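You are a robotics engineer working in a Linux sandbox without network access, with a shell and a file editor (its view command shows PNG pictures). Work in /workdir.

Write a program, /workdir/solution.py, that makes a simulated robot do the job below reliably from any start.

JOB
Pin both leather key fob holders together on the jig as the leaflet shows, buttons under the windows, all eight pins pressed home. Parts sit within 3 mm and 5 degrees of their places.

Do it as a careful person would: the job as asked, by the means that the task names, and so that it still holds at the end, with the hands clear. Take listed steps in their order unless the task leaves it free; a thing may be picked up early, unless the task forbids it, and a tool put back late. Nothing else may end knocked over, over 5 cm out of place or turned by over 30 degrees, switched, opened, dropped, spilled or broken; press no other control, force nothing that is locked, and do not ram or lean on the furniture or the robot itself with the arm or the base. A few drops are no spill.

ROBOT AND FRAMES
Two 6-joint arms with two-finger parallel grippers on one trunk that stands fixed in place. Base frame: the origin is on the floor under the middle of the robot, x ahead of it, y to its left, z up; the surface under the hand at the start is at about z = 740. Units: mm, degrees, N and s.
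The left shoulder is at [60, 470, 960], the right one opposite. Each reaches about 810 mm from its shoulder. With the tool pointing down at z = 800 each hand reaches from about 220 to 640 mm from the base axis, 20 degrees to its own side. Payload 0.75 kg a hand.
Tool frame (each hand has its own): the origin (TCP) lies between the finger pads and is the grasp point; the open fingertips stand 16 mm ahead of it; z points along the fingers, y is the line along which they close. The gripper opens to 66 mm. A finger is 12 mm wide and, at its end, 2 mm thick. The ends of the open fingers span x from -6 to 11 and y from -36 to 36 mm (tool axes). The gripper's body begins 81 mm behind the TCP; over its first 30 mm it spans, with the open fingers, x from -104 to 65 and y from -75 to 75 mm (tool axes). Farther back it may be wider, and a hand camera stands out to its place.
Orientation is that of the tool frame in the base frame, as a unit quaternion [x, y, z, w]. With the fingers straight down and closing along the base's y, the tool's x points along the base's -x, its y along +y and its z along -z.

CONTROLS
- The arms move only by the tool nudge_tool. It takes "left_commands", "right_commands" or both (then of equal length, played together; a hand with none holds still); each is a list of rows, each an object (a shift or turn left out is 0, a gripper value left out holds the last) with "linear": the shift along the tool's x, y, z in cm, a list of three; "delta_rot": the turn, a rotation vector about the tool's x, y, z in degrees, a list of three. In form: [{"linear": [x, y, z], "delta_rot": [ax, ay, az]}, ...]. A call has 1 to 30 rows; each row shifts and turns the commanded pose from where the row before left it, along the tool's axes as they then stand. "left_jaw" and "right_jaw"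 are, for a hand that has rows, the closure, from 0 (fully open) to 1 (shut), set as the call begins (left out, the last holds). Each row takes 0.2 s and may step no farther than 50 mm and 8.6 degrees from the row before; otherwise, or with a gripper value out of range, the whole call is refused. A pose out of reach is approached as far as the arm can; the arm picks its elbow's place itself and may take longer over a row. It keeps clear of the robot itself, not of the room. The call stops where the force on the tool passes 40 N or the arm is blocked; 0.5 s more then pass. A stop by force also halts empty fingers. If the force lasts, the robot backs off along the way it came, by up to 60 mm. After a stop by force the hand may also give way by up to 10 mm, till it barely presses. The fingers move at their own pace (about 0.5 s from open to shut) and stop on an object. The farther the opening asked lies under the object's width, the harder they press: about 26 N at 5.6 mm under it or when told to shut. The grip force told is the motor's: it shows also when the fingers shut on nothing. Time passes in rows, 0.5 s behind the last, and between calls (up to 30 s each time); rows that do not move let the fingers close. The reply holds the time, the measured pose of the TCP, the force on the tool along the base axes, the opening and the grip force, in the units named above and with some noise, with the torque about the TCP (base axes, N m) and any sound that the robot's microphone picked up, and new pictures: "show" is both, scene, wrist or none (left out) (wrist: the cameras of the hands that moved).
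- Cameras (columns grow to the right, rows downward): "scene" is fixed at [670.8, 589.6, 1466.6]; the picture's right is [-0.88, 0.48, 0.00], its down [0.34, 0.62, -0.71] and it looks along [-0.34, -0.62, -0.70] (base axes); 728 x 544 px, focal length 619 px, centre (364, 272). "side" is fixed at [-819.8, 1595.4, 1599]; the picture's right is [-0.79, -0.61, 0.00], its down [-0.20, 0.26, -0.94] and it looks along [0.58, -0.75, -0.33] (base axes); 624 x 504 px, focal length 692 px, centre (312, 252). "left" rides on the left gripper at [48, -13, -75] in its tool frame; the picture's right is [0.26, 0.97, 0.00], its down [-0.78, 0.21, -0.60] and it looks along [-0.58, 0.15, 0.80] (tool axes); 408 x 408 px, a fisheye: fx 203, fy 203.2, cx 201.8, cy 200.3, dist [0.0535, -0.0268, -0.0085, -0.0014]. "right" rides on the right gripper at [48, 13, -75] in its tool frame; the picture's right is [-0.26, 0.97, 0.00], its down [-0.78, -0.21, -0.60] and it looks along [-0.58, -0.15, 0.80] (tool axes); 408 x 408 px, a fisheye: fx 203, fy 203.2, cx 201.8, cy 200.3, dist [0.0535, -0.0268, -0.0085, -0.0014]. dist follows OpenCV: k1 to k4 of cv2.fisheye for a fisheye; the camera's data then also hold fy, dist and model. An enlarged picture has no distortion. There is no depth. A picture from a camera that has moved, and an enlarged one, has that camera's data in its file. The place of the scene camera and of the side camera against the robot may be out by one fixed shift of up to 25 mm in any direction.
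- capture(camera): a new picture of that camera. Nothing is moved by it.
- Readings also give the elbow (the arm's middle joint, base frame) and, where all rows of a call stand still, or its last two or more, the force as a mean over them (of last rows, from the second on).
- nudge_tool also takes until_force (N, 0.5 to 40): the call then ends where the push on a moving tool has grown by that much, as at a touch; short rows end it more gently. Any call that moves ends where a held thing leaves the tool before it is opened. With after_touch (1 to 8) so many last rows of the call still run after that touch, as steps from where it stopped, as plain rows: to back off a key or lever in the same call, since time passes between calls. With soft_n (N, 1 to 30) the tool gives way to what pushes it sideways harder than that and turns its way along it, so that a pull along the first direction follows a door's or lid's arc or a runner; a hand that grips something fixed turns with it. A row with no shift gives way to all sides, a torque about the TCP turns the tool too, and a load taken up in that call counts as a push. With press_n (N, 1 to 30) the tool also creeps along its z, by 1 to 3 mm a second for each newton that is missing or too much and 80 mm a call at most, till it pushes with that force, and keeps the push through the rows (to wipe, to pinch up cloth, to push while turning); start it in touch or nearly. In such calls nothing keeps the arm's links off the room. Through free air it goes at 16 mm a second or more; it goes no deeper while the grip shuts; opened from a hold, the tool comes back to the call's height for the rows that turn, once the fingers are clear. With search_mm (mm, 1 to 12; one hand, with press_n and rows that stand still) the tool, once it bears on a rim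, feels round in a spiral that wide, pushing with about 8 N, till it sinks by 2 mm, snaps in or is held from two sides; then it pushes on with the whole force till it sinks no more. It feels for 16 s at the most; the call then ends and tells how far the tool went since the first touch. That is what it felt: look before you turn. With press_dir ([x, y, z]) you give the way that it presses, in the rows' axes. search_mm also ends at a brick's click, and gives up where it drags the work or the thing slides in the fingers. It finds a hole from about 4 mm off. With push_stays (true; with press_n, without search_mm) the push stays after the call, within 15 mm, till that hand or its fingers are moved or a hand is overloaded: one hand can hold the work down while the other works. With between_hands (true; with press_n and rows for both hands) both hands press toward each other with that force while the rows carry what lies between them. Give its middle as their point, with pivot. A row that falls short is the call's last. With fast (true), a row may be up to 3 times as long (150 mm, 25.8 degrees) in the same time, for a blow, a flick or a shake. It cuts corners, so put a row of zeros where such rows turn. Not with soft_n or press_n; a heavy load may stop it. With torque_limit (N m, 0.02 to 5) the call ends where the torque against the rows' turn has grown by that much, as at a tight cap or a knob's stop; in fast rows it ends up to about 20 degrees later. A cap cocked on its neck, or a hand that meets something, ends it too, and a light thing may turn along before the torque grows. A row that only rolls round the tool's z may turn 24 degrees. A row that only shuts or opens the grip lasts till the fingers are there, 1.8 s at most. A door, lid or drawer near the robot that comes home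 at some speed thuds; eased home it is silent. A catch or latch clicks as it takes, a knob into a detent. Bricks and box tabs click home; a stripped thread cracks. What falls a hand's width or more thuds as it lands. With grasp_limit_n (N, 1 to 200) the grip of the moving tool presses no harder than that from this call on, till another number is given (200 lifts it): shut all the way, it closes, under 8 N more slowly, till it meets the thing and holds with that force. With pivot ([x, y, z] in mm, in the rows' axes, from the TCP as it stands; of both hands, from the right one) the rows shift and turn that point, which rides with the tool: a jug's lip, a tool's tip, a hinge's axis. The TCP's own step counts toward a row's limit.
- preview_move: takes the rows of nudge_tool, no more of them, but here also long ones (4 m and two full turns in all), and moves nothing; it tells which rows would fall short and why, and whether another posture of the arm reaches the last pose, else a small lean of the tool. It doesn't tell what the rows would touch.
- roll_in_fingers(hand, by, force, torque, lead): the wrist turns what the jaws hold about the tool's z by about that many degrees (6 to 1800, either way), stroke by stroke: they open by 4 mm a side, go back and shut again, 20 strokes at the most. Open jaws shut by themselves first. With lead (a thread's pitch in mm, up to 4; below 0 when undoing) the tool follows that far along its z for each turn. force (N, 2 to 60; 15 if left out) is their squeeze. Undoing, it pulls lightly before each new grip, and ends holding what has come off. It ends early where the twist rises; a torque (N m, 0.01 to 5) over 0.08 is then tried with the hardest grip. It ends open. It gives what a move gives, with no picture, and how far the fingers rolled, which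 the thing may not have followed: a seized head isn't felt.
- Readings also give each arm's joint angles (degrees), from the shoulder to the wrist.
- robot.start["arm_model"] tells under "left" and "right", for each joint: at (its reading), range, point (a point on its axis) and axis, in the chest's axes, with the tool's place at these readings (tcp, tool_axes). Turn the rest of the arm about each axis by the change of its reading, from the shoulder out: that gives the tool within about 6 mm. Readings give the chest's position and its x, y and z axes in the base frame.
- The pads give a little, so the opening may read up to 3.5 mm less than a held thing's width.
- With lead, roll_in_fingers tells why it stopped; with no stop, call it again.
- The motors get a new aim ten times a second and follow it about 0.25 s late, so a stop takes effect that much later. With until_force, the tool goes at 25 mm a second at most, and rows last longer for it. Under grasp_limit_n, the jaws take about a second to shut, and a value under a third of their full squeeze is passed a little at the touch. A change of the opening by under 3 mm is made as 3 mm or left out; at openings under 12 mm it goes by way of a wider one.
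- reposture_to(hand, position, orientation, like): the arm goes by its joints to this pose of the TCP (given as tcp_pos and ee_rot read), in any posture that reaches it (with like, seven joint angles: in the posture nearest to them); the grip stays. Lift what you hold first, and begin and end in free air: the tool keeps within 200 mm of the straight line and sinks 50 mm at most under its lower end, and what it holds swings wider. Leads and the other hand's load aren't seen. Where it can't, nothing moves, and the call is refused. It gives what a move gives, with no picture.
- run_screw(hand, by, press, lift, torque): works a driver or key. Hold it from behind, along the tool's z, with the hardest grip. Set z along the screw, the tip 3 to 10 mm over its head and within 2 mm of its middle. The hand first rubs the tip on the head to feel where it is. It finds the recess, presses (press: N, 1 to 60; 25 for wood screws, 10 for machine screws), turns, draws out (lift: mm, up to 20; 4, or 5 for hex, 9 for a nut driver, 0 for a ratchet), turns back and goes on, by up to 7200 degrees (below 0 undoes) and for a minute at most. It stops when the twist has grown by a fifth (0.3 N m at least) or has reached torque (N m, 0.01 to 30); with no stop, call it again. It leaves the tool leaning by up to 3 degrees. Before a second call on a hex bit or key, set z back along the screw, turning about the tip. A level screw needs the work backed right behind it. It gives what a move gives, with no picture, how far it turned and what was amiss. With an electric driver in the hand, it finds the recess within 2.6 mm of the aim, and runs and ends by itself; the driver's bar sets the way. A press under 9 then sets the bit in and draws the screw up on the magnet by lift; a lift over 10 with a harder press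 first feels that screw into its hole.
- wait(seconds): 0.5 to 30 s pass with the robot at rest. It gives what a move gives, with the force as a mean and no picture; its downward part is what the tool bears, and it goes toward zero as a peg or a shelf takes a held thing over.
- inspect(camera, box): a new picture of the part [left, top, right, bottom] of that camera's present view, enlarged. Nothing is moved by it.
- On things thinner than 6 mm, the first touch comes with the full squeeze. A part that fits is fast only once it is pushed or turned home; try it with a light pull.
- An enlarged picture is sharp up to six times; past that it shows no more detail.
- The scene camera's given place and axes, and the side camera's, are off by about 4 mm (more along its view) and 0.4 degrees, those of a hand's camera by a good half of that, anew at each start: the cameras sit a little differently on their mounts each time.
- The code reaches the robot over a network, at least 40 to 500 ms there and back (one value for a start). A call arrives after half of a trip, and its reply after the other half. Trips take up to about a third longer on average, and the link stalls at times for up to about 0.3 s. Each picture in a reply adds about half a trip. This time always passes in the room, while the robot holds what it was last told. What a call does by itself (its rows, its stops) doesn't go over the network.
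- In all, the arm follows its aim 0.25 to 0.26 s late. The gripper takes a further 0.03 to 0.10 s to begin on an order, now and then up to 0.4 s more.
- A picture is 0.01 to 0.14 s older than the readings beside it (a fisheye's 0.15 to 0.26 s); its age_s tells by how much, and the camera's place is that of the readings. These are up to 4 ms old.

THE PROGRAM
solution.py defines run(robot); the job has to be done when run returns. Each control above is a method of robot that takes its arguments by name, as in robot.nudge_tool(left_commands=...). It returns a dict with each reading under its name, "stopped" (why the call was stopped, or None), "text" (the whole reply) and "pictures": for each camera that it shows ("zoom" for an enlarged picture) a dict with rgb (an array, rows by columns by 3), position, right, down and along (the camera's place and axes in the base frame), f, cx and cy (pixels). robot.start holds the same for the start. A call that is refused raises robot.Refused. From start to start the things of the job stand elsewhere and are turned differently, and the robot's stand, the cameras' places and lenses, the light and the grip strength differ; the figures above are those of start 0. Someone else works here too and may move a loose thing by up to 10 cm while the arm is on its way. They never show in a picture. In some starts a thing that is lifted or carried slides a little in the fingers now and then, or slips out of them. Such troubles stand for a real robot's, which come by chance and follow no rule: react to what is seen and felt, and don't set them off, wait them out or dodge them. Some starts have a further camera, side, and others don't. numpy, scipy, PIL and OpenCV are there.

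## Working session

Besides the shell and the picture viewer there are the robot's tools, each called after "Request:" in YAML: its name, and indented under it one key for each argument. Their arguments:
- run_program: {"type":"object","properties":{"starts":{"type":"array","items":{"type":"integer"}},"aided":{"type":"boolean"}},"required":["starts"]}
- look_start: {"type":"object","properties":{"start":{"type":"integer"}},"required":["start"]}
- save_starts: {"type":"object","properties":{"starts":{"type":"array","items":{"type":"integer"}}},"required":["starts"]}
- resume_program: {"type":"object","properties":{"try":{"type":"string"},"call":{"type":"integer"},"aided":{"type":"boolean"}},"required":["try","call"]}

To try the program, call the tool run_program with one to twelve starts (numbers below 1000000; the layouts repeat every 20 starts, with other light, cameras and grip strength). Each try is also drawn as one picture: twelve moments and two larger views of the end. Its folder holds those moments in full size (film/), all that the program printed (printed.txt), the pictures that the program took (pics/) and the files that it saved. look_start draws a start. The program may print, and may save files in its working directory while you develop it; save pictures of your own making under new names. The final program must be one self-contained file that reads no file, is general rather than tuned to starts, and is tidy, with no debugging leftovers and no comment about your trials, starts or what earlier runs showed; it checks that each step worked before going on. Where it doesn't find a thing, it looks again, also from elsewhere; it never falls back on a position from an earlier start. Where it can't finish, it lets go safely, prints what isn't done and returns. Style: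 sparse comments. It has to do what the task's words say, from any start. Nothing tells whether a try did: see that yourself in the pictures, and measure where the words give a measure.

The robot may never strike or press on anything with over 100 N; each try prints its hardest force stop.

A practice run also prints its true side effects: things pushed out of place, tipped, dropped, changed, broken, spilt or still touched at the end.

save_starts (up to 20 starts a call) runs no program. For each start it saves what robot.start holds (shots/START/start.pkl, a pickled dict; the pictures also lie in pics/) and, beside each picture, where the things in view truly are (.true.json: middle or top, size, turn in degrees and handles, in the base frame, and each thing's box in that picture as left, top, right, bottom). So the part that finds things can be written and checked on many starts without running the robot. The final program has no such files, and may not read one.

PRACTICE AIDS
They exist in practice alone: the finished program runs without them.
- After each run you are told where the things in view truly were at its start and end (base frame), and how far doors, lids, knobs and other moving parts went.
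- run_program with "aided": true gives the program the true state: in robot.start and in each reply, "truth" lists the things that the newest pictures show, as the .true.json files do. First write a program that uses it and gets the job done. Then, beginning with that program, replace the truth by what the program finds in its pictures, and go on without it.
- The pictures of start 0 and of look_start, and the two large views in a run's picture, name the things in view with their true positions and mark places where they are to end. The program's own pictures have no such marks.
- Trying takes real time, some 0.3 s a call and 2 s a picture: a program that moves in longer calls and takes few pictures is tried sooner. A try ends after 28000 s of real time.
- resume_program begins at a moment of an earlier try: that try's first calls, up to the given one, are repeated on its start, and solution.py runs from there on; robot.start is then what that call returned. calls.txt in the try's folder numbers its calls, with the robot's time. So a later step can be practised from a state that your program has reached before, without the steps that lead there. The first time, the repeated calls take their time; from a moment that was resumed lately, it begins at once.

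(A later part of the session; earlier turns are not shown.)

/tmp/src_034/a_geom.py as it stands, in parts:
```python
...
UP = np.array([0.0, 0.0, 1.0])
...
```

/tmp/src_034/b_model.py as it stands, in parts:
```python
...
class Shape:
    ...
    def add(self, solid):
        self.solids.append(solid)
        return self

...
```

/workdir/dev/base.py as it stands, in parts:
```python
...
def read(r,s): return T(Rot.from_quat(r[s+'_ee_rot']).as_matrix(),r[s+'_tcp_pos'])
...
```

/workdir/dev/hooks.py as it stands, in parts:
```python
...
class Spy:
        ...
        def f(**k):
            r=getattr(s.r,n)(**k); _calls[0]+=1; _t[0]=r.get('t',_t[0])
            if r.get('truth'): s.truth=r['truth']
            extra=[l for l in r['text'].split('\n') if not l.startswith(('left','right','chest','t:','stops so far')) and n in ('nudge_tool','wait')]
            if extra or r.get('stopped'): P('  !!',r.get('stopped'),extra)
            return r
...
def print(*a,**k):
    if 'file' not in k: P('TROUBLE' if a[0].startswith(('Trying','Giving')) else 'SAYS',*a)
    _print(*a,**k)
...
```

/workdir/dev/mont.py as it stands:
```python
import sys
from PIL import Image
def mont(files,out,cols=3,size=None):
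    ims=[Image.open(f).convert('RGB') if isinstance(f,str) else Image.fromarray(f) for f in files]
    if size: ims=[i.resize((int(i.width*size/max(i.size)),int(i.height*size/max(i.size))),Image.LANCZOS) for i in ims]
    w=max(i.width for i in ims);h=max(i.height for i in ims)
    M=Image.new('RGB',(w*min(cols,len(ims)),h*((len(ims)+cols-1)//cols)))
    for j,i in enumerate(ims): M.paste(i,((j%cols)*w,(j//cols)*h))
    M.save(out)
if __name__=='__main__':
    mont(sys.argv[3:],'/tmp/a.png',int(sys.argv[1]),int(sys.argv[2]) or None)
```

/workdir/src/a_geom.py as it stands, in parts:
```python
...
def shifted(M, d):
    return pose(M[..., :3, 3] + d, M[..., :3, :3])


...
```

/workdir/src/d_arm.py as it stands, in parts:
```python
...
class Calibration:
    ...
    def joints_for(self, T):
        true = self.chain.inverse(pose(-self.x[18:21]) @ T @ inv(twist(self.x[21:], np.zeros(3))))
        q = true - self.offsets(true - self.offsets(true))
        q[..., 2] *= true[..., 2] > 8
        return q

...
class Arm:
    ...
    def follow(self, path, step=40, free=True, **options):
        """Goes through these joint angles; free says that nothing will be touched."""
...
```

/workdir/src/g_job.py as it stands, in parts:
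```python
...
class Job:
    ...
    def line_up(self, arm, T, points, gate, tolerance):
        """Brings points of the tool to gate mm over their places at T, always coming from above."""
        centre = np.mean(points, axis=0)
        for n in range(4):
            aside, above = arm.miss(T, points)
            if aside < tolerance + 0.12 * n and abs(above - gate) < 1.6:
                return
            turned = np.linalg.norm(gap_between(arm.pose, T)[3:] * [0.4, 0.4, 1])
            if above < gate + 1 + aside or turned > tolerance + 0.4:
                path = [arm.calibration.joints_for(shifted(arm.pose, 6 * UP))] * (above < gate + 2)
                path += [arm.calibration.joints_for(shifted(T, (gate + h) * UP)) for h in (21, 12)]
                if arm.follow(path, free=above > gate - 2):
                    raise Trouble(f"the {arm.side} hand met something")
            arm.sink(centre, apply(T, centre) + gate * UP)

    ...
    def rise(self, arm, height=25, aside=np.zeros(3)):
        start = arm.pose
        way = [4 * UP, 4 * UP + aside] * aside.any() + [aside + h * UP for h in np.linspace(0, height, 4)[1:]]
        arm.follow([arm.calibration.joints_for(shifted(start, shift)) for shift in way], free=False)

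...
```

```bash
cd /workdir; python - <<'E'
import re
p='src/g_job.py'; s=open(p).read()
s=s.replace("""                path = [arm.calibration.joints_for(shifted(arm.pose, 6 * UP))] * (above < gate + 2)
                path += [arm.calibration.joints_for(shifted(T, (gate + h) * UP)) for h in (21, 12)]
                if arm.follow(path, free=above > gate - 2):
""","""                way = [shifted(arm.pose, 6 * UP)] if above < gate + 2 else []
                way += [shifted(T, (gate + height) * UP) for height in (21, 12)]
                if arm.follow([arm.calibration.joints_for(M) for M in way], free=above > gate - 2):
""")
s=s.replace("""        way = [4 * UP, 4 * UP + aside] * aside.any() + [aside + h * UP for h in np.linspace(0, height, 4)[1:]]
""","""        way = [4 * UP, 4 * UP + aside] if aside.any() else []
        way += [aside + h * UP for h in np.linspace(0, height, 4)[1:]]
""")
open(p,'w').write(s)
E
cat src/c_vision.py; dev/mk.sh dev/hooks.py; cat dev/res.sh dev/x.sh
```

```text
# ---------------------------------------------------------------- fitting the model to pictures

class View:
    """A picture with its lens, and the camera's pose as read and as it is now believed to be."""

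    def __init__(self, picture):
        self.rgb = np.asarray(picture["rgb"]).astype(np.float32)
        self.size = np.array(self.rgb.shape[1::-1])
        self.focal = np.array([picture["f"], picture.get("fy", picture["f"])], float)
        self.centre = np.array([picture["cx"], picture["cy"]], float)
        self.dist = picture["dist"] if picture.get("model") == "fisheye" else None
        u, _, vt = np.linalg.svd(np.column_stack([picture["right"], picture["down"], picture["along"]]))
        self.read = pose(picture["position"], u @ vt)
        self.pose = self.read.copy()

    def bend(self, angle):
        k, a2 = self.dist, angle * angle
        return angle * (1 + a2 * (k[0] + a2 * (k[1] + a2 * (k[2] + a2 * k[3]))))

    def project(self, X):
        """Pixels of points in the base frame, and whether each is in the picture."""
        X = (np.asarray(X, float) - self.pose[:3, 3]) @ self.pose[:3, :3]
        side = np.hypot(X[..., 0], X[..., 1]) + 1e-9
        angle = np.arctan2(side, X[..., 2])
        capped = np.minimum(angle, 1.3)
        radius = np.tan(capped) if self.dist is None else self.bend(capped)
        uv = X[..., :2] * (radius / side)[..., None] * self.focal + self.centre
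        return uv, (angle < 1.08) & np.all((uv > 3) & (uv < self.size - 3), axis=-1)

    def rays(self, uv):
        """Unit rays through pixels, in the base frame."""
        xy = (np.asarray(uv, float) - self.centre) / self.focal
        radius = np.linalg.norm(xy, axis=-1) + 1e-9
        if self.dist is None:
            angle = np.arctan(radius)
        else:
            table = np.linspace(0, 1.3, 400)
            angle = np.interp(radius, self.bend(table), table)
        d = np.concatenate([xy * (np.sin(angle) / radius)[..., None], np.cos(angle)[..., None]], axis=-1)
        return d @ self.pose[:3, :3].T

    def on_plane(self, uv, z):
        d = self.rays(uv)
        return self.pose[:3, 3] + d * ((z - self.pose[2, 3]) / np.minimum(d[..., 2], -1e-3))[..., None]

    def sample(self, uv):
        uv = (uv - 0.5).astype(np.float32)
        return cv2.remap(self.rgb, uv[..., 0], uv[..., 1], cv2.INTER_LINEAR, borderMode=cv2.BORDER_REPLICATE)


def cast(bodies, origin, rays):
    """What each ray meets first: distance, number of the body, expected log colour."""
    depth, owner, colour = np.full(len(rays), np.inf), np.full(len(rays), -1), np.zeros((len(rays), 3))
    for k, body in enumerate(bodies):
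        R = body.pose[:3, :3]
        o, d = (origin - body.at) @ R, rays @ R
        for solid in body.shape.solids:
            to = solid.centre - o
            i = np.flatnonzero(to @ to - np.maximum(d @ to, 0) ** 2 < solid.radius ** 2)
            if len(i):
                t, normal = solid.hit(o, d[i])
                first = t < depth[i]
                i = i[first]
                depth[i], owner[i] = t[first], k
                shade = 0.0 if solid.smooth else 0.4 * (np.clip(normal[first] @ R[2], 0, 1)[:, None] - 1)
                colour[i] = LOG_COLOUR[solid.colour] + shade
    return depth, owner, colour


def silhouette(solid, eye):
    local = (solid.points - eye) @ frame_along(solid.centre - eye)
    flat = (1000 * local[:, :2] / np.maximum(local[:, 2:], 1)).astype(np.float32)
    return along_loop(solid.points[cv2.convexHull(flat, returnPoints=False)[:, 0]], 0.6)


TONE = np.array([[1 / 3, 1 / 3, 1 / 3], [1, -1, 0], [0, 1, -1]]) / np.array([[0.25], [0.1], [0.1]])


class Edges:
    """Visible edge points of some bodies in a view, each with a search line across it."""

    def __init__(self, view, bodies, scene, reach, spacing=5.0):
        self.view, eye = view, view.pose[:3, 3]
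        X, D, ink, size, who, line = [], [], [], [], [], []
        for body in bodies:
            lines = body.shape.lines + [silhouette(s, apply(inv(body.pose), eye)) + (None, 99)
                                        for s in body.shape.solids if s.smooth]
            for n, (points, directions, mark, extent) in enumerate(lines):
                X.append(apply(body.pose, points))
                D.append(directions @ body.pose[:3, :3].T)
                ink.append(np.broadcast_to(np.nan if mark is None else mark, (len(points), 3)))
                size.append(np.full(len(points), extent))
                who.append(np.full(len(points), scene.index(body)))
                line.append(np.full(len(points), n))
        X, D, ink, size, who, line = (np.concatenate(a) for a in (X, D, ink, size, who, line))
        uv, seen = view.project(X)
        marked = ~np.isnan(ink[:, 0])
        distance = np.linalg.norm(X - eye, axis=1)
        seen &= size * view.focal[0] / distance > 7
        run = np.cumsum(np.minimum(np.linalg.norm(np.diff(uv, axis=0, prepend=uv[:1]), axis=1)
                                   * np.where(marked, 2, 1), spacing) / spacing).astype(int)
        i = np.flatnonzero(seen & (np.diff(run, prepend=-1) > 0))
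        X, D, ink, who, line, uv, marked, distance = (a[i] for a in (X, D, ink, who, line, uv, marked, distance))
        tangent = unit(view.project(X + 0.05 * D)[0] - uv)
        across = np.column_stack([tangent[:, 1], -tangent[:, 0]])
        inward = view.project(X + 0.05 * np.cross(UP, D))[0] - uv
        across[marked & (np.sum(inward * across, 1) < 0)] *= -1
        n = len(X)
        depth, owner, colour = cast(scene, eye, view.rays(np.vstack([uv + 1.5 * across, uv - 1.5 * across])))
        depth, owner = depth.reshape(2, n), owner.reshape(2, n)
        step = np.where(marked[:, None], ink, colour[:n]) - colour[n:]
        slack = 1.5 + 6 * distance / view.focal[0]
        mine = (owner == who) & (np.abs(depth - distance) < np.where(marked, slack, slack + 5))
        keep = mine.any(0) & (depth.min(0) > distance - slack - np.where(marked, 0, 5)) & (owner.min(0) >= 0)
        keep &= np.linalg.norm(step @ TONE.T, axis=1) > 0.5
        self.X, self.uv, self.across, self.tangent = X[keep], uv[keep], across[keep], tangent[keep]
        self.who, self.line, self.marked = who[keep], line[keep], marked[keep]
        self.offsets = np.arange(-reach, reach + 1.0)
        if keep.any():
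            self.measure(step[keep] @ TONE.T)

    def __len__(self):
        return len(self.X)

    def measure(self, expected):
        """How well each place on each search line matches the expected change of colour."""
        t = np.arange(self.offsets[0] - 2, self.offsets[-1] + 3)
        line = self.uv[:, None] + t[None, :, None] * self.across[:, None]
        side = np.where(self.marked, 0.4, 1.2)[:, None, None] * self.tangent[:, None]
        rgb = sum(self.view.sample(line + k * side) for k in (-1, 0, 1)) / 3
        tone = np.log(rgb + 6) @ TONE.T
        change = tone[:, 4:] - tone[:, :-4]
        strength = np.linalg.norm(expected, axis=1)[:, None]
        agree = np.einsum("ntc,nc->nt", change, expected) / strength
        cosine = agree / (np.linalg.norm(change, axis=2) + 1e-6)
        self.score = np.clip(agree / np.maximum(0.6 * strength, 0.8), 0, 1) * np.clip(cosine, 0, 1) ** 2
        slope = np.linalg.norm(rgb[:, 2:] - rgb[:, :-2], axis=2)
        before, middle, after = slope[:, :-2], slope[:, 1:-1], slope[:, 2:]
        peak = (middle >= before) & (middle > after)
        self.places = self.offsets + np.where(peak, 0.5 * (before - after) / np.minimum(before - 2 * middle + after, -1e-6), 0)
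        self.peaks = np.where(peak, self.score, 0)

    def jacobian(self, centre):
        """Pixels across the edge for each mm and degree that the points move about centre."""
        g = np.column_stack([np.sum((self.view.project(self.X + 0.05 * e)[0] - self.uv) * self.across, 1) / 0.05
                             for e in np.eye(3)])
        return np.hstack([g, np.radians(np.cross(self.X - centre, g))])


def search(edges, J, spread, rng):
    """The motion, within the prior's spread, that lays most edge points on matching edges."""
    score, reach = np.vstack([e.score for e in edges]), int(edges[0].offsets[-1])
    pick = rng.permutation(len(J))[:450]
    score, A = score[pick].astype(np.float32), (J[pick] @ spread).astype(np.float32)
    rows = np.arange(len(A))[None]
    mean, root = np.zeros(spread.shape[1]), np.eye(spread.shape[1])
    for _ in range(9):
        width = float(np.clip(0.3 * np.sqrt(np.median(np.sum((A @ root) ** 2, 1))), 0.7, 6))
        field = cv2.GaussianBlur(cv2.dilate(score, np.ones((1, 2 * int(width) + 1))), (0, 1), width)
        field[:, [0, -1]] = field.mean(1, keepdims=True)
        z = mean + rng.standard_normal((700, len(mean))) @ root.T
        index = np.clip(np.rint(z.astype(np.float32) @ A.T), -reach, reach).astype(int) + reach
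        merit = field[rows, index].mean(1) - 0.003 * np.sum(z * z, 1)
        best = z[np.argsort(-merit)[:35]]
        mean, root = best.mean(0), np.linalg.cholesky(1.3 * np.cov(best.T) + 1e-6 * np.eye(len(mean)))
    return mean


class Fit:
    """Outcome of a fit: share of edge points matched, their number, and the pose's information."""

    def __init__(self, share=0.0, count=0, information=None, centre=None):
        self.share, self.count, self.centre = share, count, centre
        self.information = np.zeros((6, 6)) if information is None else information


def fit(views, bodies, scene, centre, spread, move, rounds=3):
    """Finds the motion of the bodies against the views; move(M) carries out each step of it.

    The columns of spread are one standard deviation of the motion (shift, turn about centre).
    """
    rng = np.random.default_rng(0)
    total, result = np.zeros(spread.shape[1]), Fit()
    for k in range(rounds):
        reach = 5
        if k < rounds - 1:
            probe = [Edges(v, bodies, scene, 1, 15) for v in views]
            wander = [np.linalg.norm(e.jacobian(centre) @ spread, axis=1) for e in probe if len(e)]
            if not wander:
                return Fit()
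            reach = int(np.clip(2.5 * np.percentile(np.concatenate(wander), 80) / 4 ** k, 5, 90))
        edges = [e for e in (Edges(v, bodies, scene, reach) for v in views) if len(e)]
        if sum(map(len, edges)) < 8:
            return Fit()
        J = np.vstack([e.jacobian(centre) for e in edges])
        places, peaks = np.vstack([e.places for e in edges]), np.vstack([e.peaks for e in edges])
        A, rows = J @ spread, np.arange(len(J))
        z = search(edges, J, spread / 4 ** k, rng) / 4 ** k if reach > 6 else np.zeros(len(total))
        for width in (3, 2.5, 2, 1.5, 1.2, 1, 1):
            miss = places - (A @ z)[:, None]
            liking = peaks / (1 + (miss / width) ** 2) ** 2
            j = liking.argmax(1)
            w = 0.3 * liking[rows, j]
            z = np.linalg.solve((A.T * w) @ A + np.eye(len(z)), (A.T * w) @ places[rows, j] - total)
        total += z
        move(twist(spread @ z, centre))
        matched = (np.abs(miss[rows, j]) < 1.5) & (peaks[rows, j] > 0.25)
        result = Fit(matched.mean(), int(matched.sum()), (J.T * w) @ J, centre)
    return result


def spread_of(shift, angle):
    return np.diag(np.r_[np.broadcast_to(shift, 3), np.broadcast_to(angle, 3)].astype(float))


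def fit_camera(views, bodies, scene, centre, spread, rounds=3, riders=()):
    """Moves the views, and the bodies that ride with them, until they see the bodies where they are."""
    def move(M):
        for thing in (*views, *riders):
            thing.pose = inv(M) @ thing.pose
    return fit(views, bodies, scene, centre, spread, move, rounds)


def fit_body(views, body, scene, spread, rounds=3, centre=None):
    def move(M):
        body.pose = M @ body.pose
    others = [b for b in scene if b is not body]
    return fit(views, [body], others + [body], body.at.copy() if centre is None else centre, spread, move, rounds)


def board_colour(view, scene):
    """The log colour of the board in this picture, which everything else is judged against."""
    uv = (np.mgrid[0:1:40j, 0:1:40j].reshape(2, -1).T * 0.9 + 0.05) * view.size
    colour = cast(scene, view.pose[:3, 3], view.rays(uv))[2]
    seen = np.log(view.sample(uv[None])[0] + 6) - colour
    on_board = np.all(np.abs(colour) < 0.01, axis=1) & view.project(view.pose[:3, 3] + view.rays(uv))[1]
    return np.median(seen[on_board] if on_board.sum() > 20 else seen, axis=0)


def spot(view, body, scene, low, high):
    """Poses between two corners on the bench where the picture has the body's colour in the body's form."""
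    cell, solid = 1.5, body.shape.solids[0]
    level = body.at[2] + solid.centre[2] * body.pose[2, 2]
    x, y = np.meshgrid(np.arange(low[0], high[0], cell), np.arange(low[1], high[1], cell), indexing="ij")
    uv, seen = view.project(np.stack([x, y, np.full(x.shape, level)], -1))
    off = np.log(view.sample(uv) + 6) - board_colour(view, scene) - LOG_COLOUR[solid.colour]
    yellower = off[..., 1] - off[..., 2]
    if solid.colour == "brass":
        yellower = np.minimum(yellower - 0.1, 0)
    unlike = (off.mean(-1) / 0.6) ** 2 + ((off[..., 0] - off[..., 1]) / 0.2) ** 2 + (yellower / 0.25) ** 2
    likeness = (np.exp(-unlike / 2) * seen).astype(np.float32)
    for known in scene:
        if known.kind == "pin" or known.kind in LAYERS:
            cover = np.zeros(x.shape, np.uint8)
            for part in known.shape.solids:
                rays = apply(known.pose, part.points) - view.pose[:3, 3]
                on_level = view.pose[:2, 3] + rays[:, :2] * (level - view.pose[2, 3]) / np.minimum(rays[:, 2:], -1)
                cv2.fillConvexPoly(cover, cv2.convexHull(((on_level - low)[:, ::-1] / cell).astype(np.int32)), 1)
            likeness[cv2.dilate(cover, np.ones((5, 5))) > 0] *= 0 if known.kind == body.kind else 0.6

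    n = int(np.linalg.norm(solid.points, axis=1).max() / cell) + 12
    grid = np.mgrid[-n:n + 1, -n:n + 1, 0:1].reshape(3, -1).T * cell
    scores, yaws = [], np.arange(0, 360, 15)
    for yaw in yaws:
        turned = Body(body.kind, body.shape, pose(R=rot_z(yaw) @ body.pose[:3, :3]))
        _, owner, colour = cast([turned], 1000 * UP, unit(grid - 1000 * UP))
        hue = colour - LOG_COLOUR[solid.colour]
        inside = ((owner == 0) & (np.ptp(hue, axis=1) < 0.01)).reshape(2 * n + 1, -1).astype(np.float32)
        around = cv2.dilate(inside, np.ones((9, 9))) - cv2.dilate(inside, np.ones((3, 3)))
        scores.append(cv2.filter2D(likeness, -1, inside / inside.sum() - around / around.sum()))
    best = np.max(scores, axis=0)
    if solid.colour == "brass":
        too_wide = cv2.blur(likeness, (25, 25)) > 0.3
        best[cv2.dilate(too_wide.astype(np.uint8), np.ones((31, 31))) > 0] *= 0.3
    while best.max() > 0.18:
        i, j = np.unravel_index(best.argmax(), best.shape)
        yaw = yaws[np.argmax([s[i, j] for s in scores])]
        yield pose([x[i, j], y[i, j], body.at[2]], rot_z(yaw) @ body.pose[:3, :3])
        best[np.hypot(x - x[i, j], y - y[i, j]) < 0.6 * solid.radius + 5] = 0
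#!/bin/bash
# dev/res.sh RUNDIR CALL script : build solution.py that resumes from a checkpoint
cd /workdir; python - "$1" "$2" > /tmp/_state.py <<'X'
import sys,base64,zlib
print("import base64,zlib\nSTATE=pickle.loads(zlib.decompress(base64.b64decode(%r)))"%base64.b64encode(zlib.compress(open('%s/ck%04d.pkl'%(sys.argv[1],int(sys.argv[2])),'rb').read())))
X
shift; shift; dev/mk.sh dev/hooks.py /tmp/_state.py "$@"
#!/bin/bash
# run a dev script on top of the src modules
cd /workdir; f=$(mktemp /tmp/x_XXXX.py); cat src/[a-${UPTO:-z}]_*.py dev/dbg.py dev/scene0.py dev/state.py "$1" > $f; shift; python $f "$@"; rm $f
```

```bash
cd /workdir; cat > dev/lint.py <<'E'
import ast,sys,builtins,symtable,re
src=open(sys.argv[1]).read(); tree=ast.parse(src)
top=symtable.symtable(src,'s','exec'); defined={s.get_name() for s in top.get_symbols() if s.is_assigned() or s.is_imported() or s.is_namespace()}
used=set()
def walk(t):
    for s in t.get_symbols():
        if s.is_referenced() and (s.is_global() or t is top):
            used.add(s.get_name())
            if s.get_name() not in defined and not hasattr(builtins,s.get_name()): print('undefined',s.get_name(),t.get_name())
        if t.get_type()=='function' and s.is_local() and not s.is_referenced() and not s.is_parameter() and s.get_name() not in('_','.0') and not any(s.get_name() in [x.get_name() for x in c.get_symbols()] for c in t.get_children()): print('unused local',s.get_name(),t.get_name())
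        if t.get_type()=='function' and s.is_parameter() and not s.is_referenced() and s.get_name() not in('self','.0') and not any(s.get_name() in [x.get_name() for x in c.get_symbols()] for c in t.get_children()): print('unused param',s.get_name(),t.get_name())
    for c in t.get_children(): walk(c)
walk(top); print('unused globals',defined-used)
stored={n.attr for n in ast.walk(tree) if isinstance(n,ast.Attribute) and isinstance(n.ctx,ast.Store)}
meth={f.name for c in ast.walk(tree) if isinstance(c,ast.ClassDef) for f in c.body if isinstance(f,ast.FunctionDef)}
cls={t.id for c in ast.walk(tree) if isinstance(c,ast.ClassDef) for f in c.body if isinstance(f,ast.Assign) for t in ast.walk(f.targets[0]) if isinstance(t,ast.Name)}
loaded={n.attr for n in ast.walk(tree) if isinstance(n,ast.Attribute) and isinstance(n.ctx,ast.Load) and not(isinstance(n.value,ast.Name) and n.value.id in('np','cv2','math','re','functools','copy'))}
print('unused attrs',sorted((stored|meth|cls)-loaded)); print('foreign attrs',sorted(loaded-stored-meth-cls))
print('long',[i+1 for i,l in enumerate(src.split('\n')) if len(l)>120])
E
cat src/*.py > /tmp/s.py; python dev/lint.py /tmp/s.py
```

```text
unused param ys box
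unused param zs box
unused local M slide
unused param without terrain
unused param skip look
unused local view confirm
unused local name genexpr
unused param last lambda
unused param last lambda
unused local ways way_out
unused local floor plan_drag
unused local start rise
unused param left lambda
unused local nest check_stack
unused param left lambda
unused globals {'run', 'wrap'}
unused attrs ['__getitem__', '__init__', '__len__', '__str__', 'move', 'on_plane', 'who']
foreign attrs ['Refused', 'T', 'all', 'any', 'append', 'argmax', 'argmin', 'as_matrix', 'as_rotvec', 'astype', 'capture', 'cholesky', 'clear', 'copy', 'default_rng', 'discard', 'equations', 'from_matrix', 'from_quat', 'get', 'index', 'inspect', 'inv', 'items', 'join', 'keys', 'magnitude', 'max', 'mean', 'min', 'norm', 'nudge_tool', 'permutation', 'pop', 'ravel', 'reduce', 'remove', 'reshape', 'round', 'simplices', 'solve', 'standard_normal', 'start', 'sum', 'svd', 'tolist', 'update', 'values', 'wait']
long [558, 983, 1004, 1075, 1256, 1265, 1315, 1338, 1456, 1478, 1513, 1548, 1622, 1655, 1932, 1987]
```

Request:
run_program:
  starts: [5,6,9,10,14,16]
  aided: true

```text
start 5: the program ran to its end; ended at 25 s after 6 calls; force stops 0; side effects: none; picture: runs/036_start5/film.png
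truly, at the start (base frame, mm): plain shell middle [505.0, 120.0, 763.0], turned 0.0 degrees; car remote middle [360.0, 133.0, 761.0], turned 102.0 degrees; ring welt middle [489.0, 208.0, 761.0], turned 0.0 degrees; window shell middle [505.0, 296.0, 765.0], turned 0.0 degrees; plain shell middle [505.0, -190.0, 763.0], turned 0.0 degrees; car remote middle [577.0, -25.0, 761.0], turned -66.0 degrees; ring welt middle [489.0, -278.0, 761.0], turned 0.0 degrees; window shell middle [505.0, -366.0, 765.0], turned 0.0 degrees; stitching pin middle [439.0, 310.0, 758.0], turned 68.0 degrees; stitching pin middle [303.0, 148.0, 758.0], turned 85.0 degrees; stitching pin middle [588.0, 322.0, 752.0], turned -6.0 degrees; stitching pin middle [291.0, 33.0, 746.0], turned 84.0 degrees; stitching pin middle [370.0, -109.0, 758.0], turned 42.0 degrees; stitching pin middle [429.0, -203.0, 758.0], turned -76.0 degrees; stitching pin middle [392.0, -331.0, 758.0], turned 20.0 degrees; stitching pin middle [302.0, -180.0, 752.0], turned -167.0 degrees
truly, at the end (base frame, mm): plain shell middle [505.0, 120.0, 763.0], turned 0.0 degrees; car remote middle [360.0, 133.0, 761.0], turned 102.0 degrees; ring welt middle [489.0, 208.0, 761.0], turned 0.0 degrees; window shell middle [505.0, 296.0, 765.0], turned 0.0 degrees; plain shell middle [505.0, -190.0, 763.0], turned 0.0 degrees; car remote middle [577.0, -25.0, 761.0], turned -66.0 degrees; ring welt middle [489.0, -278.0, 761.0], turned 0.0 degrees; window shell middle [505.0, -366.0, 765.0], turned 0.0 degrees; stitching pin middle [439.0, 310.0, 758.0], turned 68.0 degrees; stitching pin middle [303.0, 148.0, 758.0], turned 85.0 degrees; stitching pin middle [588.0, 322.0, 752.0], turned -6.0 degrees; stitching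 pin middle [291.0, 33.0, 746.0], turned 84.0 degrees; stitching pin middle [370.0, -109.0, 758.0], turned 42.0 degrees; stitching pin middle [429.0, -203.0, 758.0], turned -76.0 degrees; stitching pin middle [392.0, -331.0, 758.0], turned 20.0 degrees; stitching pin middle [302.0, -180.0, 752.0], turned -167.0 degrees
Giving up: the kit was not found.
Not done: the tan plain shell is not on the jig; the brown welt is not on the jig; the tan window shell is not on the jig; the green plain shell is not on the jig; the brown welt is not on the jig; the green window shell is not on the jig; the black remote is not on the jig; the blue remote is not on the jig; 8 of the eight pins are not pressed home.

start 6: the program ran to its end; ended at 2313 s after 1322 calls; force stops 0; side effects: none; picture: runs/036_start6/film.png
truly, at the start (base frame, mm): plain shell middle [505.0, 120.0, 763.0], turned 0.0 degrees; car remote middle [353.0, 81.0, 761.0], turned 109.0 degrees; ring welt middle [489.0, 208.0, 761.0], turned 0.0 degrees; window shell middle [505.0, 296.0, 765.0], turned 0.0 degrees; plain shell middle [505.0, -190.0, 763.0], turned 0.0 degrees; car remote middle [584.0, 15.0, 761.0], turned 51.0 degrees; ring welt middle [489.0, -278.0, 761.0], turned 0.0 degrees; window shell middle [505.0, -366.0, 765.0], turned 0.0 degrees; stitching pin middle [431.0, 304.0, 758.0], turned 169.0 degrees; stitching pin middle [315.0, 21.0, 758.0], turned 55.0 degrees; stitching pin middle [383.0, 305.0, 758.0], turned -117.0 degrees; stitching pin middle [313.0, 157.0, 758.0], turned -158.0 degrees; stitching pin middle [384.0, -279.0, 758.0], turned 98.0 degrees; stitching pin middle [435.0, -171.0, 758.0], turned 115.0 degrees; stitching pin middle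 [359.0, -67.0, 758.0], turned -32.0 degrees; stitching pin middle [593.0, -381.0, 746.0], turned -93.0 degrees
truly, at the end (base frame, mm): plain shell middle [462.0, 22.0, 783.0], turned 0.0 degrees; car remote middle [462.0, 21.0, 791.0], turned 0.0 degrees; ring welt middle [445.0, 22.0, 790.0], turned 0.0 degrees; window shell middle [462.0, 22.0, 798.0], turned 0.0 degrees; plain shell middle [462.0, -90.0, 783.0], turned 0.0 degrees; car remote middle [462.0, -91.0, 791.0], turned -1.0 degrees; ring welt middle [445.0, -91.0, 790.0], turned 0.0 degrees; window shell middle [462.0, -91.0, 798.0], turned 0.0 degrees; stitching pin middle [425.0, 43.0, 798.0], turned 62.0 degrees; stitching pin middle [425.0, -69.0, 797.0], turned -175.0 degrees; stitching pin middle [498.0, -112.0, 797.0], turned 167.0 degrees; stitching pin middle [425.0, 0.0, 797.0], turned 176.0 degrees; stitching pin middle [498.0, 0.0, 797.0], turned -105.0 degrees; stitching pin middle [498.0, -69.0, 797.0], turned 175.0 degrees; stitching pin middle [498.0, 43.0, 797.0], turned 127.0 degrees; stitching pin middle [425.0, -112.0, 797.0], turned -58.0 degrees
Trying again: the brass pin has shifted.
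Trying again: the left hand was held up.
Trying again: the tan window shell does not sit right.
Trying again: the right hand was held up.
Trying again: the left hand was held up.
Trying again: the brass pin has shifted.
Trying again: the right hand was held up.
Both holders are pinned, all eight pins home.

start 9: the program ran to its end; ended at 2215 s after 1550 calls; force stops 0; side effects: none; picture: runs/036_start9/film.png
truly, at the start (base frame, mm): plain shell middle [505.0, 70.0, 763.0], turned 0.0 degrees; car remote middle [352.0, 61.0, 761.0], turned -126.0 degrees; ring welt middle [489.0, 158.0, 761.0], turned 0.0 degrees; window shell middle [505.0, 246.0, 765.0], turned 0.0 degrees; plain shell middle [505.0, -240.0, 763.0], turned 0.0 degrees; car remote middle [352.0, -255.0, 761.0], turned 42.0 degrees; ring welt middle [489.0, -328.0, 761.0], turned 0.0 degrees; window shell middle [505.0, -416.0, 765.0], turned 0.0 degrees; stitching pin middle [396.0, 137.0, 758.0], turned 38.0 degrees; stitching pin middle [329.0, 257.0, 758.0], turned 55.0 degrees; stitching pin middle [312.0, 138.0, 758.0], turned 85.0 degrees; stitching pin middle [585.0, 298.0, 752.0], turned 88.0 degrees; stitching pin middle [569.0, -270.0, 758.0], turned 75.0 degrees; stitching pin middle [428.0, -240.0, 758.0], turned 36.0 degrees; stitching pin middle [375.0, -333.0, 758.0], turned -98.0 degrees; stitching pin middle [590.0, -443.0, 758.0], turned 24.0 degrees
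truly, at the end (base frame, mm): plain shell middle [462.0, -29.0, 783.0], turned 0.0 degrees; car remote middle [463.0, -28.0, 791.0], turned 0.0 degrees; ring welt middle [446.0, -28.0, 790.0], turned 0.0 degrees; window shell middle [462.0, -29.0, 798.0], turned 0.0 degrees; plain shell middle [462.0, -140.0, 783.0], turned 0.0 degrees; car remote middle [462.0, -141.0, 791.0], turned -1.0 degrees; ring welt middle [445.0, -140.0, 790.0], turned 0.0 degrees; window shell middle [462.0, -140.0, 798.0], turned 0.0 degrees; stitching pin middle [426.0, -50.0, 797.0], turned -177.0 degrees; stitching pin middle [426.0, -162.0, 797.0], turned -144.0 degrees; stitching pin middle [426.0, -7.0, 797.0], turned 175.0 degrees; stitching pin middle [499.0, -50.0, 797.0], turned 175.0 degrees; stitching pin middle [499.0, -7.0, 797.0], turned -176.0 degrees; stitching pin middle [426.0, -119.0, 797.0], turned 166.0 degrees; stitching pin middle [499.0, -162.0, 797.0], turned -165.0 degrees; stitching pin middle [499.0, -119.0, 797.0], turned 154.0 degrees
Trying again: the tan window shell does not sit right.
Trying again: the pin was held up 2 mm into its hole.
Trying again: the right hand was held up.
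Trying again: the brass pin has shifted.
Trying again: the pin was held up 1 mm into its hole.
Trying again: the pin was held up 2 mm into its hole.
Trying again: the pin was held up 2 mm into its hole.
Trying again: the pin was held up 2 mm into its hole.
Trying again: the brass pin has shifted.
Trying again: the brass pin has shifted.
Trying again: the brass pin has shifted.
Trying again: the right hand was held up.
Both holders are pinned, all eight pins home.

start 10: the program ran to its end; ended at 2048 s after 1435 calls; force stops 0; side effects: none; picture: runs/036_start10/film.png
truly, at the start (base frame, mm): plain shell middle [505.0, 120.0, 763.0], turned 0.0 degrees; car remote middle [352.0, 92.0, 761.0], turned 175.0 degrees; ring welt middle [489.0, 208.0, 761.0], turned 0.0 degrees; window shell middle [505.0, 296.0, 765.0], turned 0.0 degrees; plain shell middle [505.0, -190.0, 763.0], turned 0.0 degrees; car remote middle [344.0, -48.0, 761.0], turned -89.0 degrees; ring welt middle [489.0, -278.0, 761.0], turned 0.0 degrees; window shell middle [505.0, -366.0, 765.0], turned 0.0 degrees; stitching pin middle [532.0, 355.0, 746.0], turned -4.0 degrees; stitching pin middle [592.0, 257.0, 751.0], turned -16.0 degrees; stitching pin middle [317.0, 152.0, 758.0], turned 5.0 degrees; stitching pin middle [358.0, 153.0, 758.0], turned 45.0 degrees; stitching pin middle [573.0, -148.0, 758.0], turned -108.0 degrees; stitching pin middle [439.0, -232.0, 758.0], turned -93.0 degrees; stitching pin middle [594.0, -228.0, 746.0], turned -11.0 degrees; stitching pin middle [324.0, -140.0, 758.0], turned 8.0 degrees
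truly, at the end (base frame, mm): plain shell middle [462.0, 22.0, 783.0], turned 0.0 degrees; car remote middle [461.0, 22.0, 791.0], turned 1.0 degrees; ring welt middle [445.0, 22.0, 790.0], turned 0.0 degrees; window shell middle [462.0, 22.0, 798.0], turned 0.0 degrees; plain shell middle [462.0, -91.0, 783.0], turned 0.0 degrees; car remote middle [462.0, -91.0, 791.0], turned 1.0 degrees; ring welt middle [445.0, -90.0, 790.0], turned 0.0 degrees; window shell middle [462.0, -90.0, 798.0], turned 0.0 degrees; stitching pin middle [425.0, 0.0, 797.0], turned 153.0 degrees; stitching pin middle [426.0, 43.0, 797.0], turned -166.0 degrees; stitching pin middle [498.0, 43.0, 797.0], turned -175.0 degrees; stitching pin middle [498.0, -112.0, 797.0], turned 167.0 degrees; stitching pin middle [425.0, -69.0, 797.0], turned -81.0 degrees; stitching pin middle [498.0, 0.0, 797.0], turned 177.0 degrees; stitching pin middle [425.0, -112.0, 797.0], turned -23.0 degrees; stitching pin middle [498.0, -69.0, 797.0], turned -163.0 degrees
Trying again: the pin was held up 2 mm into its hole.
Trying again: the pin was held up 2 mm into its hole.
Trying again: the pin was held up 2 mm into its hole.
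Trying again: the brass pin has shifted.
Trying again: the brass pin has shifted.
Trying again: the right hand was held up.
Trying again: the right hand was held up.
Trying again: the right hand was held up.
Trying again: the right hand was held up.
Trying again: the right hand was held up.
Both holders are pinned, all eight pins home.

start 14: the program ran to its end; ended at 2196 s after 1509 calls; force stops 0; side effects: none; picture: runs/036_start14/film.png
truly, at the start (base frame, mm): plain shell middle [555.0, 70.0, 763.0], turned 0.0 degrees; car remote middle [440.0, 71.0, 761.0], turned -46.0 degrees; ring welt middle [539.0, 158.0, 761.0], turned 0.0 degrees; window shell middle [555.0, 246.0, 765.0], turned 0.0 degrees; plain shell middle [555.0, -240.0, 763.0], turned 0.0 degrees; car remote middle [420.0, -235.0, 761.0], turned 0.0 degrees; ring welt middle [539.0, -328.0, 761.0], turned 0.0 degrees; window shell middle [555.0, -416.0, 765.0], turned 0.0 degrees; stitching pin middle [599.0, 340.0, 746.0], turned 109.0 degrees; stitching pin middle [354.0, -29.0, 756.0], turned -163.0 degrees; stitching pin middle [373.0, 235.0, 758.0], turned -30.0 degrees; stitching pin middle [621.0, 136.0, 758.0], turned -48.0 degrees; stitching pin middle [425.0, -183.0, 758.0], turned -45.0 degrees; stitching pin middle [621.0, -171.0, 758.0], turned -98.0 degrees; stitching pin middle [412.0, -60.0, 758.0], turned -92.0 degrees; stitching pin middle [360.0, -411.0, 758.0], turned -43.0 degrees
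truly, at the end (base frame, mm): plain shell middle [512.0, -28.0, 783.0], turned 0.0 degrees; car remote middle [512.0, -28.0, 791.0], turned 2.0 degrees; ring welt middle [496.0, -28.0, 790.0], turned 0.0 degrees; window shell middle [512.0, -28.0, 798.0], turned 0.0 degrees; plain shell middle [512.0, -140.0, 783.0], turned 0.0 degrees; car remote middle [513.0, -140.0, 791.0], turned 0.0 degrees; ring welt middle [496.0, -140.0, 790.0], turned 0.0 degrees; window shell middle [512.0, -140.0, 798.0], turned 0.0 degrees; stitching pin middle [549.0, -162.0, 797.0], turned -106.0 degrees; stitching pin middle [476.0, -119.0, 797.0], turned 172.0 degrees; stitching pin middle [476.0, -50.0, 797.0], turned -145.0 degrees; stitching pin middle [476.0, -162.0, 797.0], turned 156.0 degrees; stitching pin middle [549.0, -50.0, 797.0], turned 176.0 degrees; stitching pin middle [549.0, -119.0, 797.0], turned 163.0 degrees; stitching pin middle [549.0, -7.0, 797.0], turned -174.0 degrees; stitching pin middle [476.0, -7.0, 797.0], turned -145.0 degrees
Trying again: the left hand was held up.
Trying again: the green plain shell does not sit right.
Trying again: the left hand was held up.
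Trying again: the pin was held up 2 mm into its hole.
Trying again: the brass pin has shifted.
Trying again: the brass pin has shifted.
Trying again: the right hand was held up.
Trying again: the right hand was held up.
Trying again: the right hand was held up.
Trying again: the right hand was held up.
Trying again: the right hand was held up.
Both holders are pinned, all eight pins home.

start 16: the program ran to its end; ended at 2200 s after 1313 calls; force stops 0; side effects: none; picture: runs/036_start16/film.png
truly, at the start (base frame, mm): plain shell middle [555.0, 120.0, 763.0], turned 0.0 degrees; car remote middle [420.0, 115.0, 761.0], turned 0.0 degrees; ring welt middle [539.0, 208.0, 761.0], turned 0.0 degrees; window shell middle [555.0, 296.0, 765.0], turned 0.0 degrees; plain shell middle [555.0, -190.0, 763.0], turned 0.0 degrees; car remote middle [618.0, -77.0, 761.0], turned 67.0 degrees; ring welt middle [539.0, -278.0, 761.0], turned 0.0 degrees; window shell middle [555.0, -366.0, 765.0], turned 0.0 degrees; stitching pin middle [427.0, 281.0, 758.0], turned 96.0 degrees; stitching pin middle [477.0, 157.0, 758.0], turned 157.0 degrees; stitching pin middle [434.0, 206.0, 758.0], turned -96.0 degrees; stitching pin middle [352.0, 76.0, 755.0], turned -171.0 degrees; stitching pin middle [627.0, -275.0, 758.0], turned -120.0 degrees; stitching pin middle [488.0, -178.0, 758.0], turned -91.0 degrees; stitching pin middle [625.0, -203.0, 758.0], turned -18.0 degrees; stitching pin middle [488.0, -416.0, 758.0], turned -164.0 degrees
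truly, at the end (base frame, mm): plain shell middle [511.0, 21.0, 783.0], turned 0.0 degrees; car remote middle [512.0, 21.0, 791.0], turned 0.0 degrees; ring welt middle [495.0, 21.0, 790.0], turned 0.0 degrees; window shell middle [511.0, 21.0, 798.0], turned 0.0 degrees; plain shell middle [512.0, -91.0, 783.0], turned 0.0 degrees; car remote middle [512.0, -91.0, 791.0], turned 0.0 degrees; ring welt middle [495.0, -91.0, 790.0], turned 0.0 degrees; window shell middle [511.0, -91.0, 798.0], turned 0.0 degrees; stitching pin middle [475.0, -112.0, 797.0], turned -116.0 degrees; stitching pin middle [548.0, -112.0, 797.0], turned 166.0 degrees; stitching pin middle [475.0, 0.0, 797.0], turned 145.0 degrees; stitching pin middle [475.0, -69.0, 797.0], turned -147.0 degrees; stitching pin middle [475.0, 43.0, 797.0], turned 145.0 degrees; stitching pin middle [548.0, 43.0, 797.0], turned 97.0 degrees; stitching pin middle [548.0, -69.0, 797.0], turned -153.0 degrees; stitching pin middle [548.0, 0.0, 797.0], turned 177.0 degrees
Trying again: the green plain shell does not sit right.
Trying again: the brass pin is no longer where it was.
Trying again: the brass pin has shifted.
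Trying again: the brass pin has shifted.
Trying again: the right hand was held up.
Both holders are pinned, all eight pins home.
```

```bash
cd /workdir; ls runs/036_start5 runs/036_start5/pics; cat runs/036_start5/dbg.txt; for s in 6 9 10 14 16; do echo == $s; grep -c . runs/036_start$s/dbg.txt; grep -E 'END|FAILED' runs/036_start$s/dbg.txt; ls runs/036_start$s/pics/*.png | wc -l; done
```

```text
runs/036_start5:
calls.txt
dbg.txt
film
film.png
pics
printed.txt
solution.py

runs/036_start5/pics:
000_left.json
000_left.png
000_right.json
000_right.png
000_scene.json
000_scene.png
000_side.json
000_side.png
004_scene.json
004_scene.png
005_scene.json
005_scene.png
006_left.json
006_left.png
008_right.json
008_right.png
[6] TROUBLE Giving up: the kit was not found.
[6] SAYS Not done: the tan plain shell is not on the jig; the brown welt is not on the jig; the tan window shell is not on the jig; the green plain shell is not on the jig; the brown welt is not on the jig; the green window shell is not on the jig; the black remote is not on the jig; the blue remote is not on the jig; 8 of the eight pins are not pressed home.
[6] friction [-0.06 -0.12  0.14 -0.21  0.34 -0.01  0.18  0.29  0.32  0.11  0.21  0.16 -0.62  0.03  0.18]
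[6] friction [-0.08 -0.01  0.03 -0.03  0.3   0.    0.1   0.41  0.37  0.17  0.21  0.17  1.23  0.18  0.16]
[6] END cpu 21.19 t 6.4
== 6
870
[1322] END cpu 68.66 t 2312.3
258
== 9
1053
[1550] END cpu 86.18 t 2215.4
310
== 10
963
[1435] END cpu 75.95 t 2047.8
278
== 14
997
[1509] END cpu 86.51 t 2195.7
304
== 16
881
[1313] END cpu 75.9 t 2200.2
265
```

```bash
cd /workdir; python dev/mont.py 2 728 runs/036_start5/pics/004_scene.png runs/036_start5/pics/000_scene.png runs/036_start5/pics/006_left.png runs/036_start5/pics/008_right.png; cat runs/036_start5/pics/004_scene.json; cat dev/state.py dev/dbg.py | head -80
```

```text
{"position": [258.0, 671.4, 1440.8], "right": [-0.9615, -0.275, 0.0], "down": [-0.1854, 0.6483, -0.7384], "along": [0.203, -0.71, -0.6743], "f": 674.6, "cx": 364.0, "cy": 272.0, "age_s": 0.119}class FakeRobot:
    def __init__(s,n): s.start=pickle.load(open(f'/workdir/shots/{n%20}/start.pkl','rb'))
def load_bench(d):
    n=int(d.split('start')[-1]); b=Bench(FakeRobot(n)); st=pickle.load(open(d+'/state.pkl','rb'))
    for x in b.fixed: x.pose=st['board']@x.pose
    b.leaflet.pose=st['leaflet']; b.loose=[]
    for k,s,M in st['loose']:
        x=Body('pin',b.pin_shape,M) if k=='pin' else b.parts[k,s]; x.pose=M; b.loose.append(x)
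    for a,(x,P,c) in zip(b.arms,st['cal']): a.calibration.x,a.calibration.P,a.camera=x,P,c
    b.platform.pose=pose(np.mean([a.calibration.x[18:21] for a in b.arms],axis=0))
    return b
def describe(T):
    z=T[:3,2]; return 'head %4.0f tilt %3.0f camz %.1f'%(np.degrees(np.arctan2(z[1],z[0])),np.degrees(np.arccos(-z[2])),T[2,0])
def load_views(d):
    """Saved looks: (side, views, bodies)"""
    out=[]; n=int(d.split('start')[-1]); b=Bench(FakeRobot(n))
    for r in pickle.load(open(d+'/views.pkl','rb')):
        if not r['views']: continue
        vs=[]
        for v in r['views']:
            w=View.__new__(View); w.__dict__.update(v); w.rgb=cv2.imdecode(v['rgb'],1).astype(np.float32); vs.append(w)
        arm=b.arms[r['side']=='right']; sc=[]; racks=[x for x in b.fixed if x.kind=='rack']
        for k,s,M in r['bodies']:
            shape=b.pin_shape if k=='pin' else b.parts[k,s].shape if k in LAYERS else [x for x in b.fixed+[b.leaflet,b.platform,arm.palm]+arm.fingers if x.kind==k and x.side==s][0].shape
            sc.append(Body(k,shape,M,s))
        out.append((r,vs,sc))
    return out
def truth_things(n):
    import glob,json
    out=[]
    for f in sorted(glob.glob(f'/workdir/shots/{n%20}/pics/*.true.json')):
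        for t in json.load(open(f))['things']:
            if not any(t['name']==o['name'] and t['centre']==o['centre'] for o in out): out.append(t)
    return out
def true_bench(n):
    b=Bench(FakeRobot(n)); O=pose(origin_of(n))
    for x in b.fixed+b.loose: x.pose=O@x.pose
    ref=load_bench('runs/012_start%d'%{470:0,520:2,570:13}[int(O[0,3])]); b.leaflet.pose=O@inv(ref.board.pose)@ref.leaflet.pose
    rem=[t for t in truth_things(n) if t['name']=='car remote']
    for t,s in zip(rem,(1,-1)):
        x=b.parts['remote',s]; x.pose=pose(t['centre'],rot_z(t['yaw'])); b.loose.append(x)
    for t in truth_things(n):
        if t['name']=='stitching pin':
            R=rot_z(t['yaw']+90)@rot_y(t['tilt']); b.loose.append(Body('pin',b.pin_shape,pose(t['centre']+R[:,2]*14,R)))
    return b
def stack(b):
    for (k,s),x in b.parts.items():
        x.pose=b.place_of(k,s)
        if x not in b.loose: b.loose.append(x)
def relp(b,p):
    M=inv(b.board.pose)@p.pose
    return '%s head %.0f pitch %.0f'%(M[:3,3].round(),np.degrees(np.arctan2(-M[1,2],-M[0,2])),np.degrees(np.arcsin(np.clip(-M[2,2],-1,1))))
import pickle, json, time, sys, glob, os
np.set_printoptions(precision=2,suppress=True,linewidth=200)
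sys.path.insert(0,'/workdir/dev')
from mont import mont
def overlay(v,bodies,scene,scale=1,spacing=3):
    e=Edges(v,bodies,scene,3,spacing); im=cv2.resize(v.rgb.astype(np.uint8),None,fx=scale,fy=scale,interpolation=cv2.INTER_CUBIC)
    if len(e):
        ok=((e.peaks>0.25)&(np.abs(e.places)<1.5)).any(1)
        for p,o in zip(e.uv,ok): cv2.circle(im,(int(round((p[0]*scale-.5)*16)),int(round((p[1]*scale-.5)*16))),14,(0,255,255) if o else (255,0,0),-1,cv2.LINE_AA,4)
    return im
```

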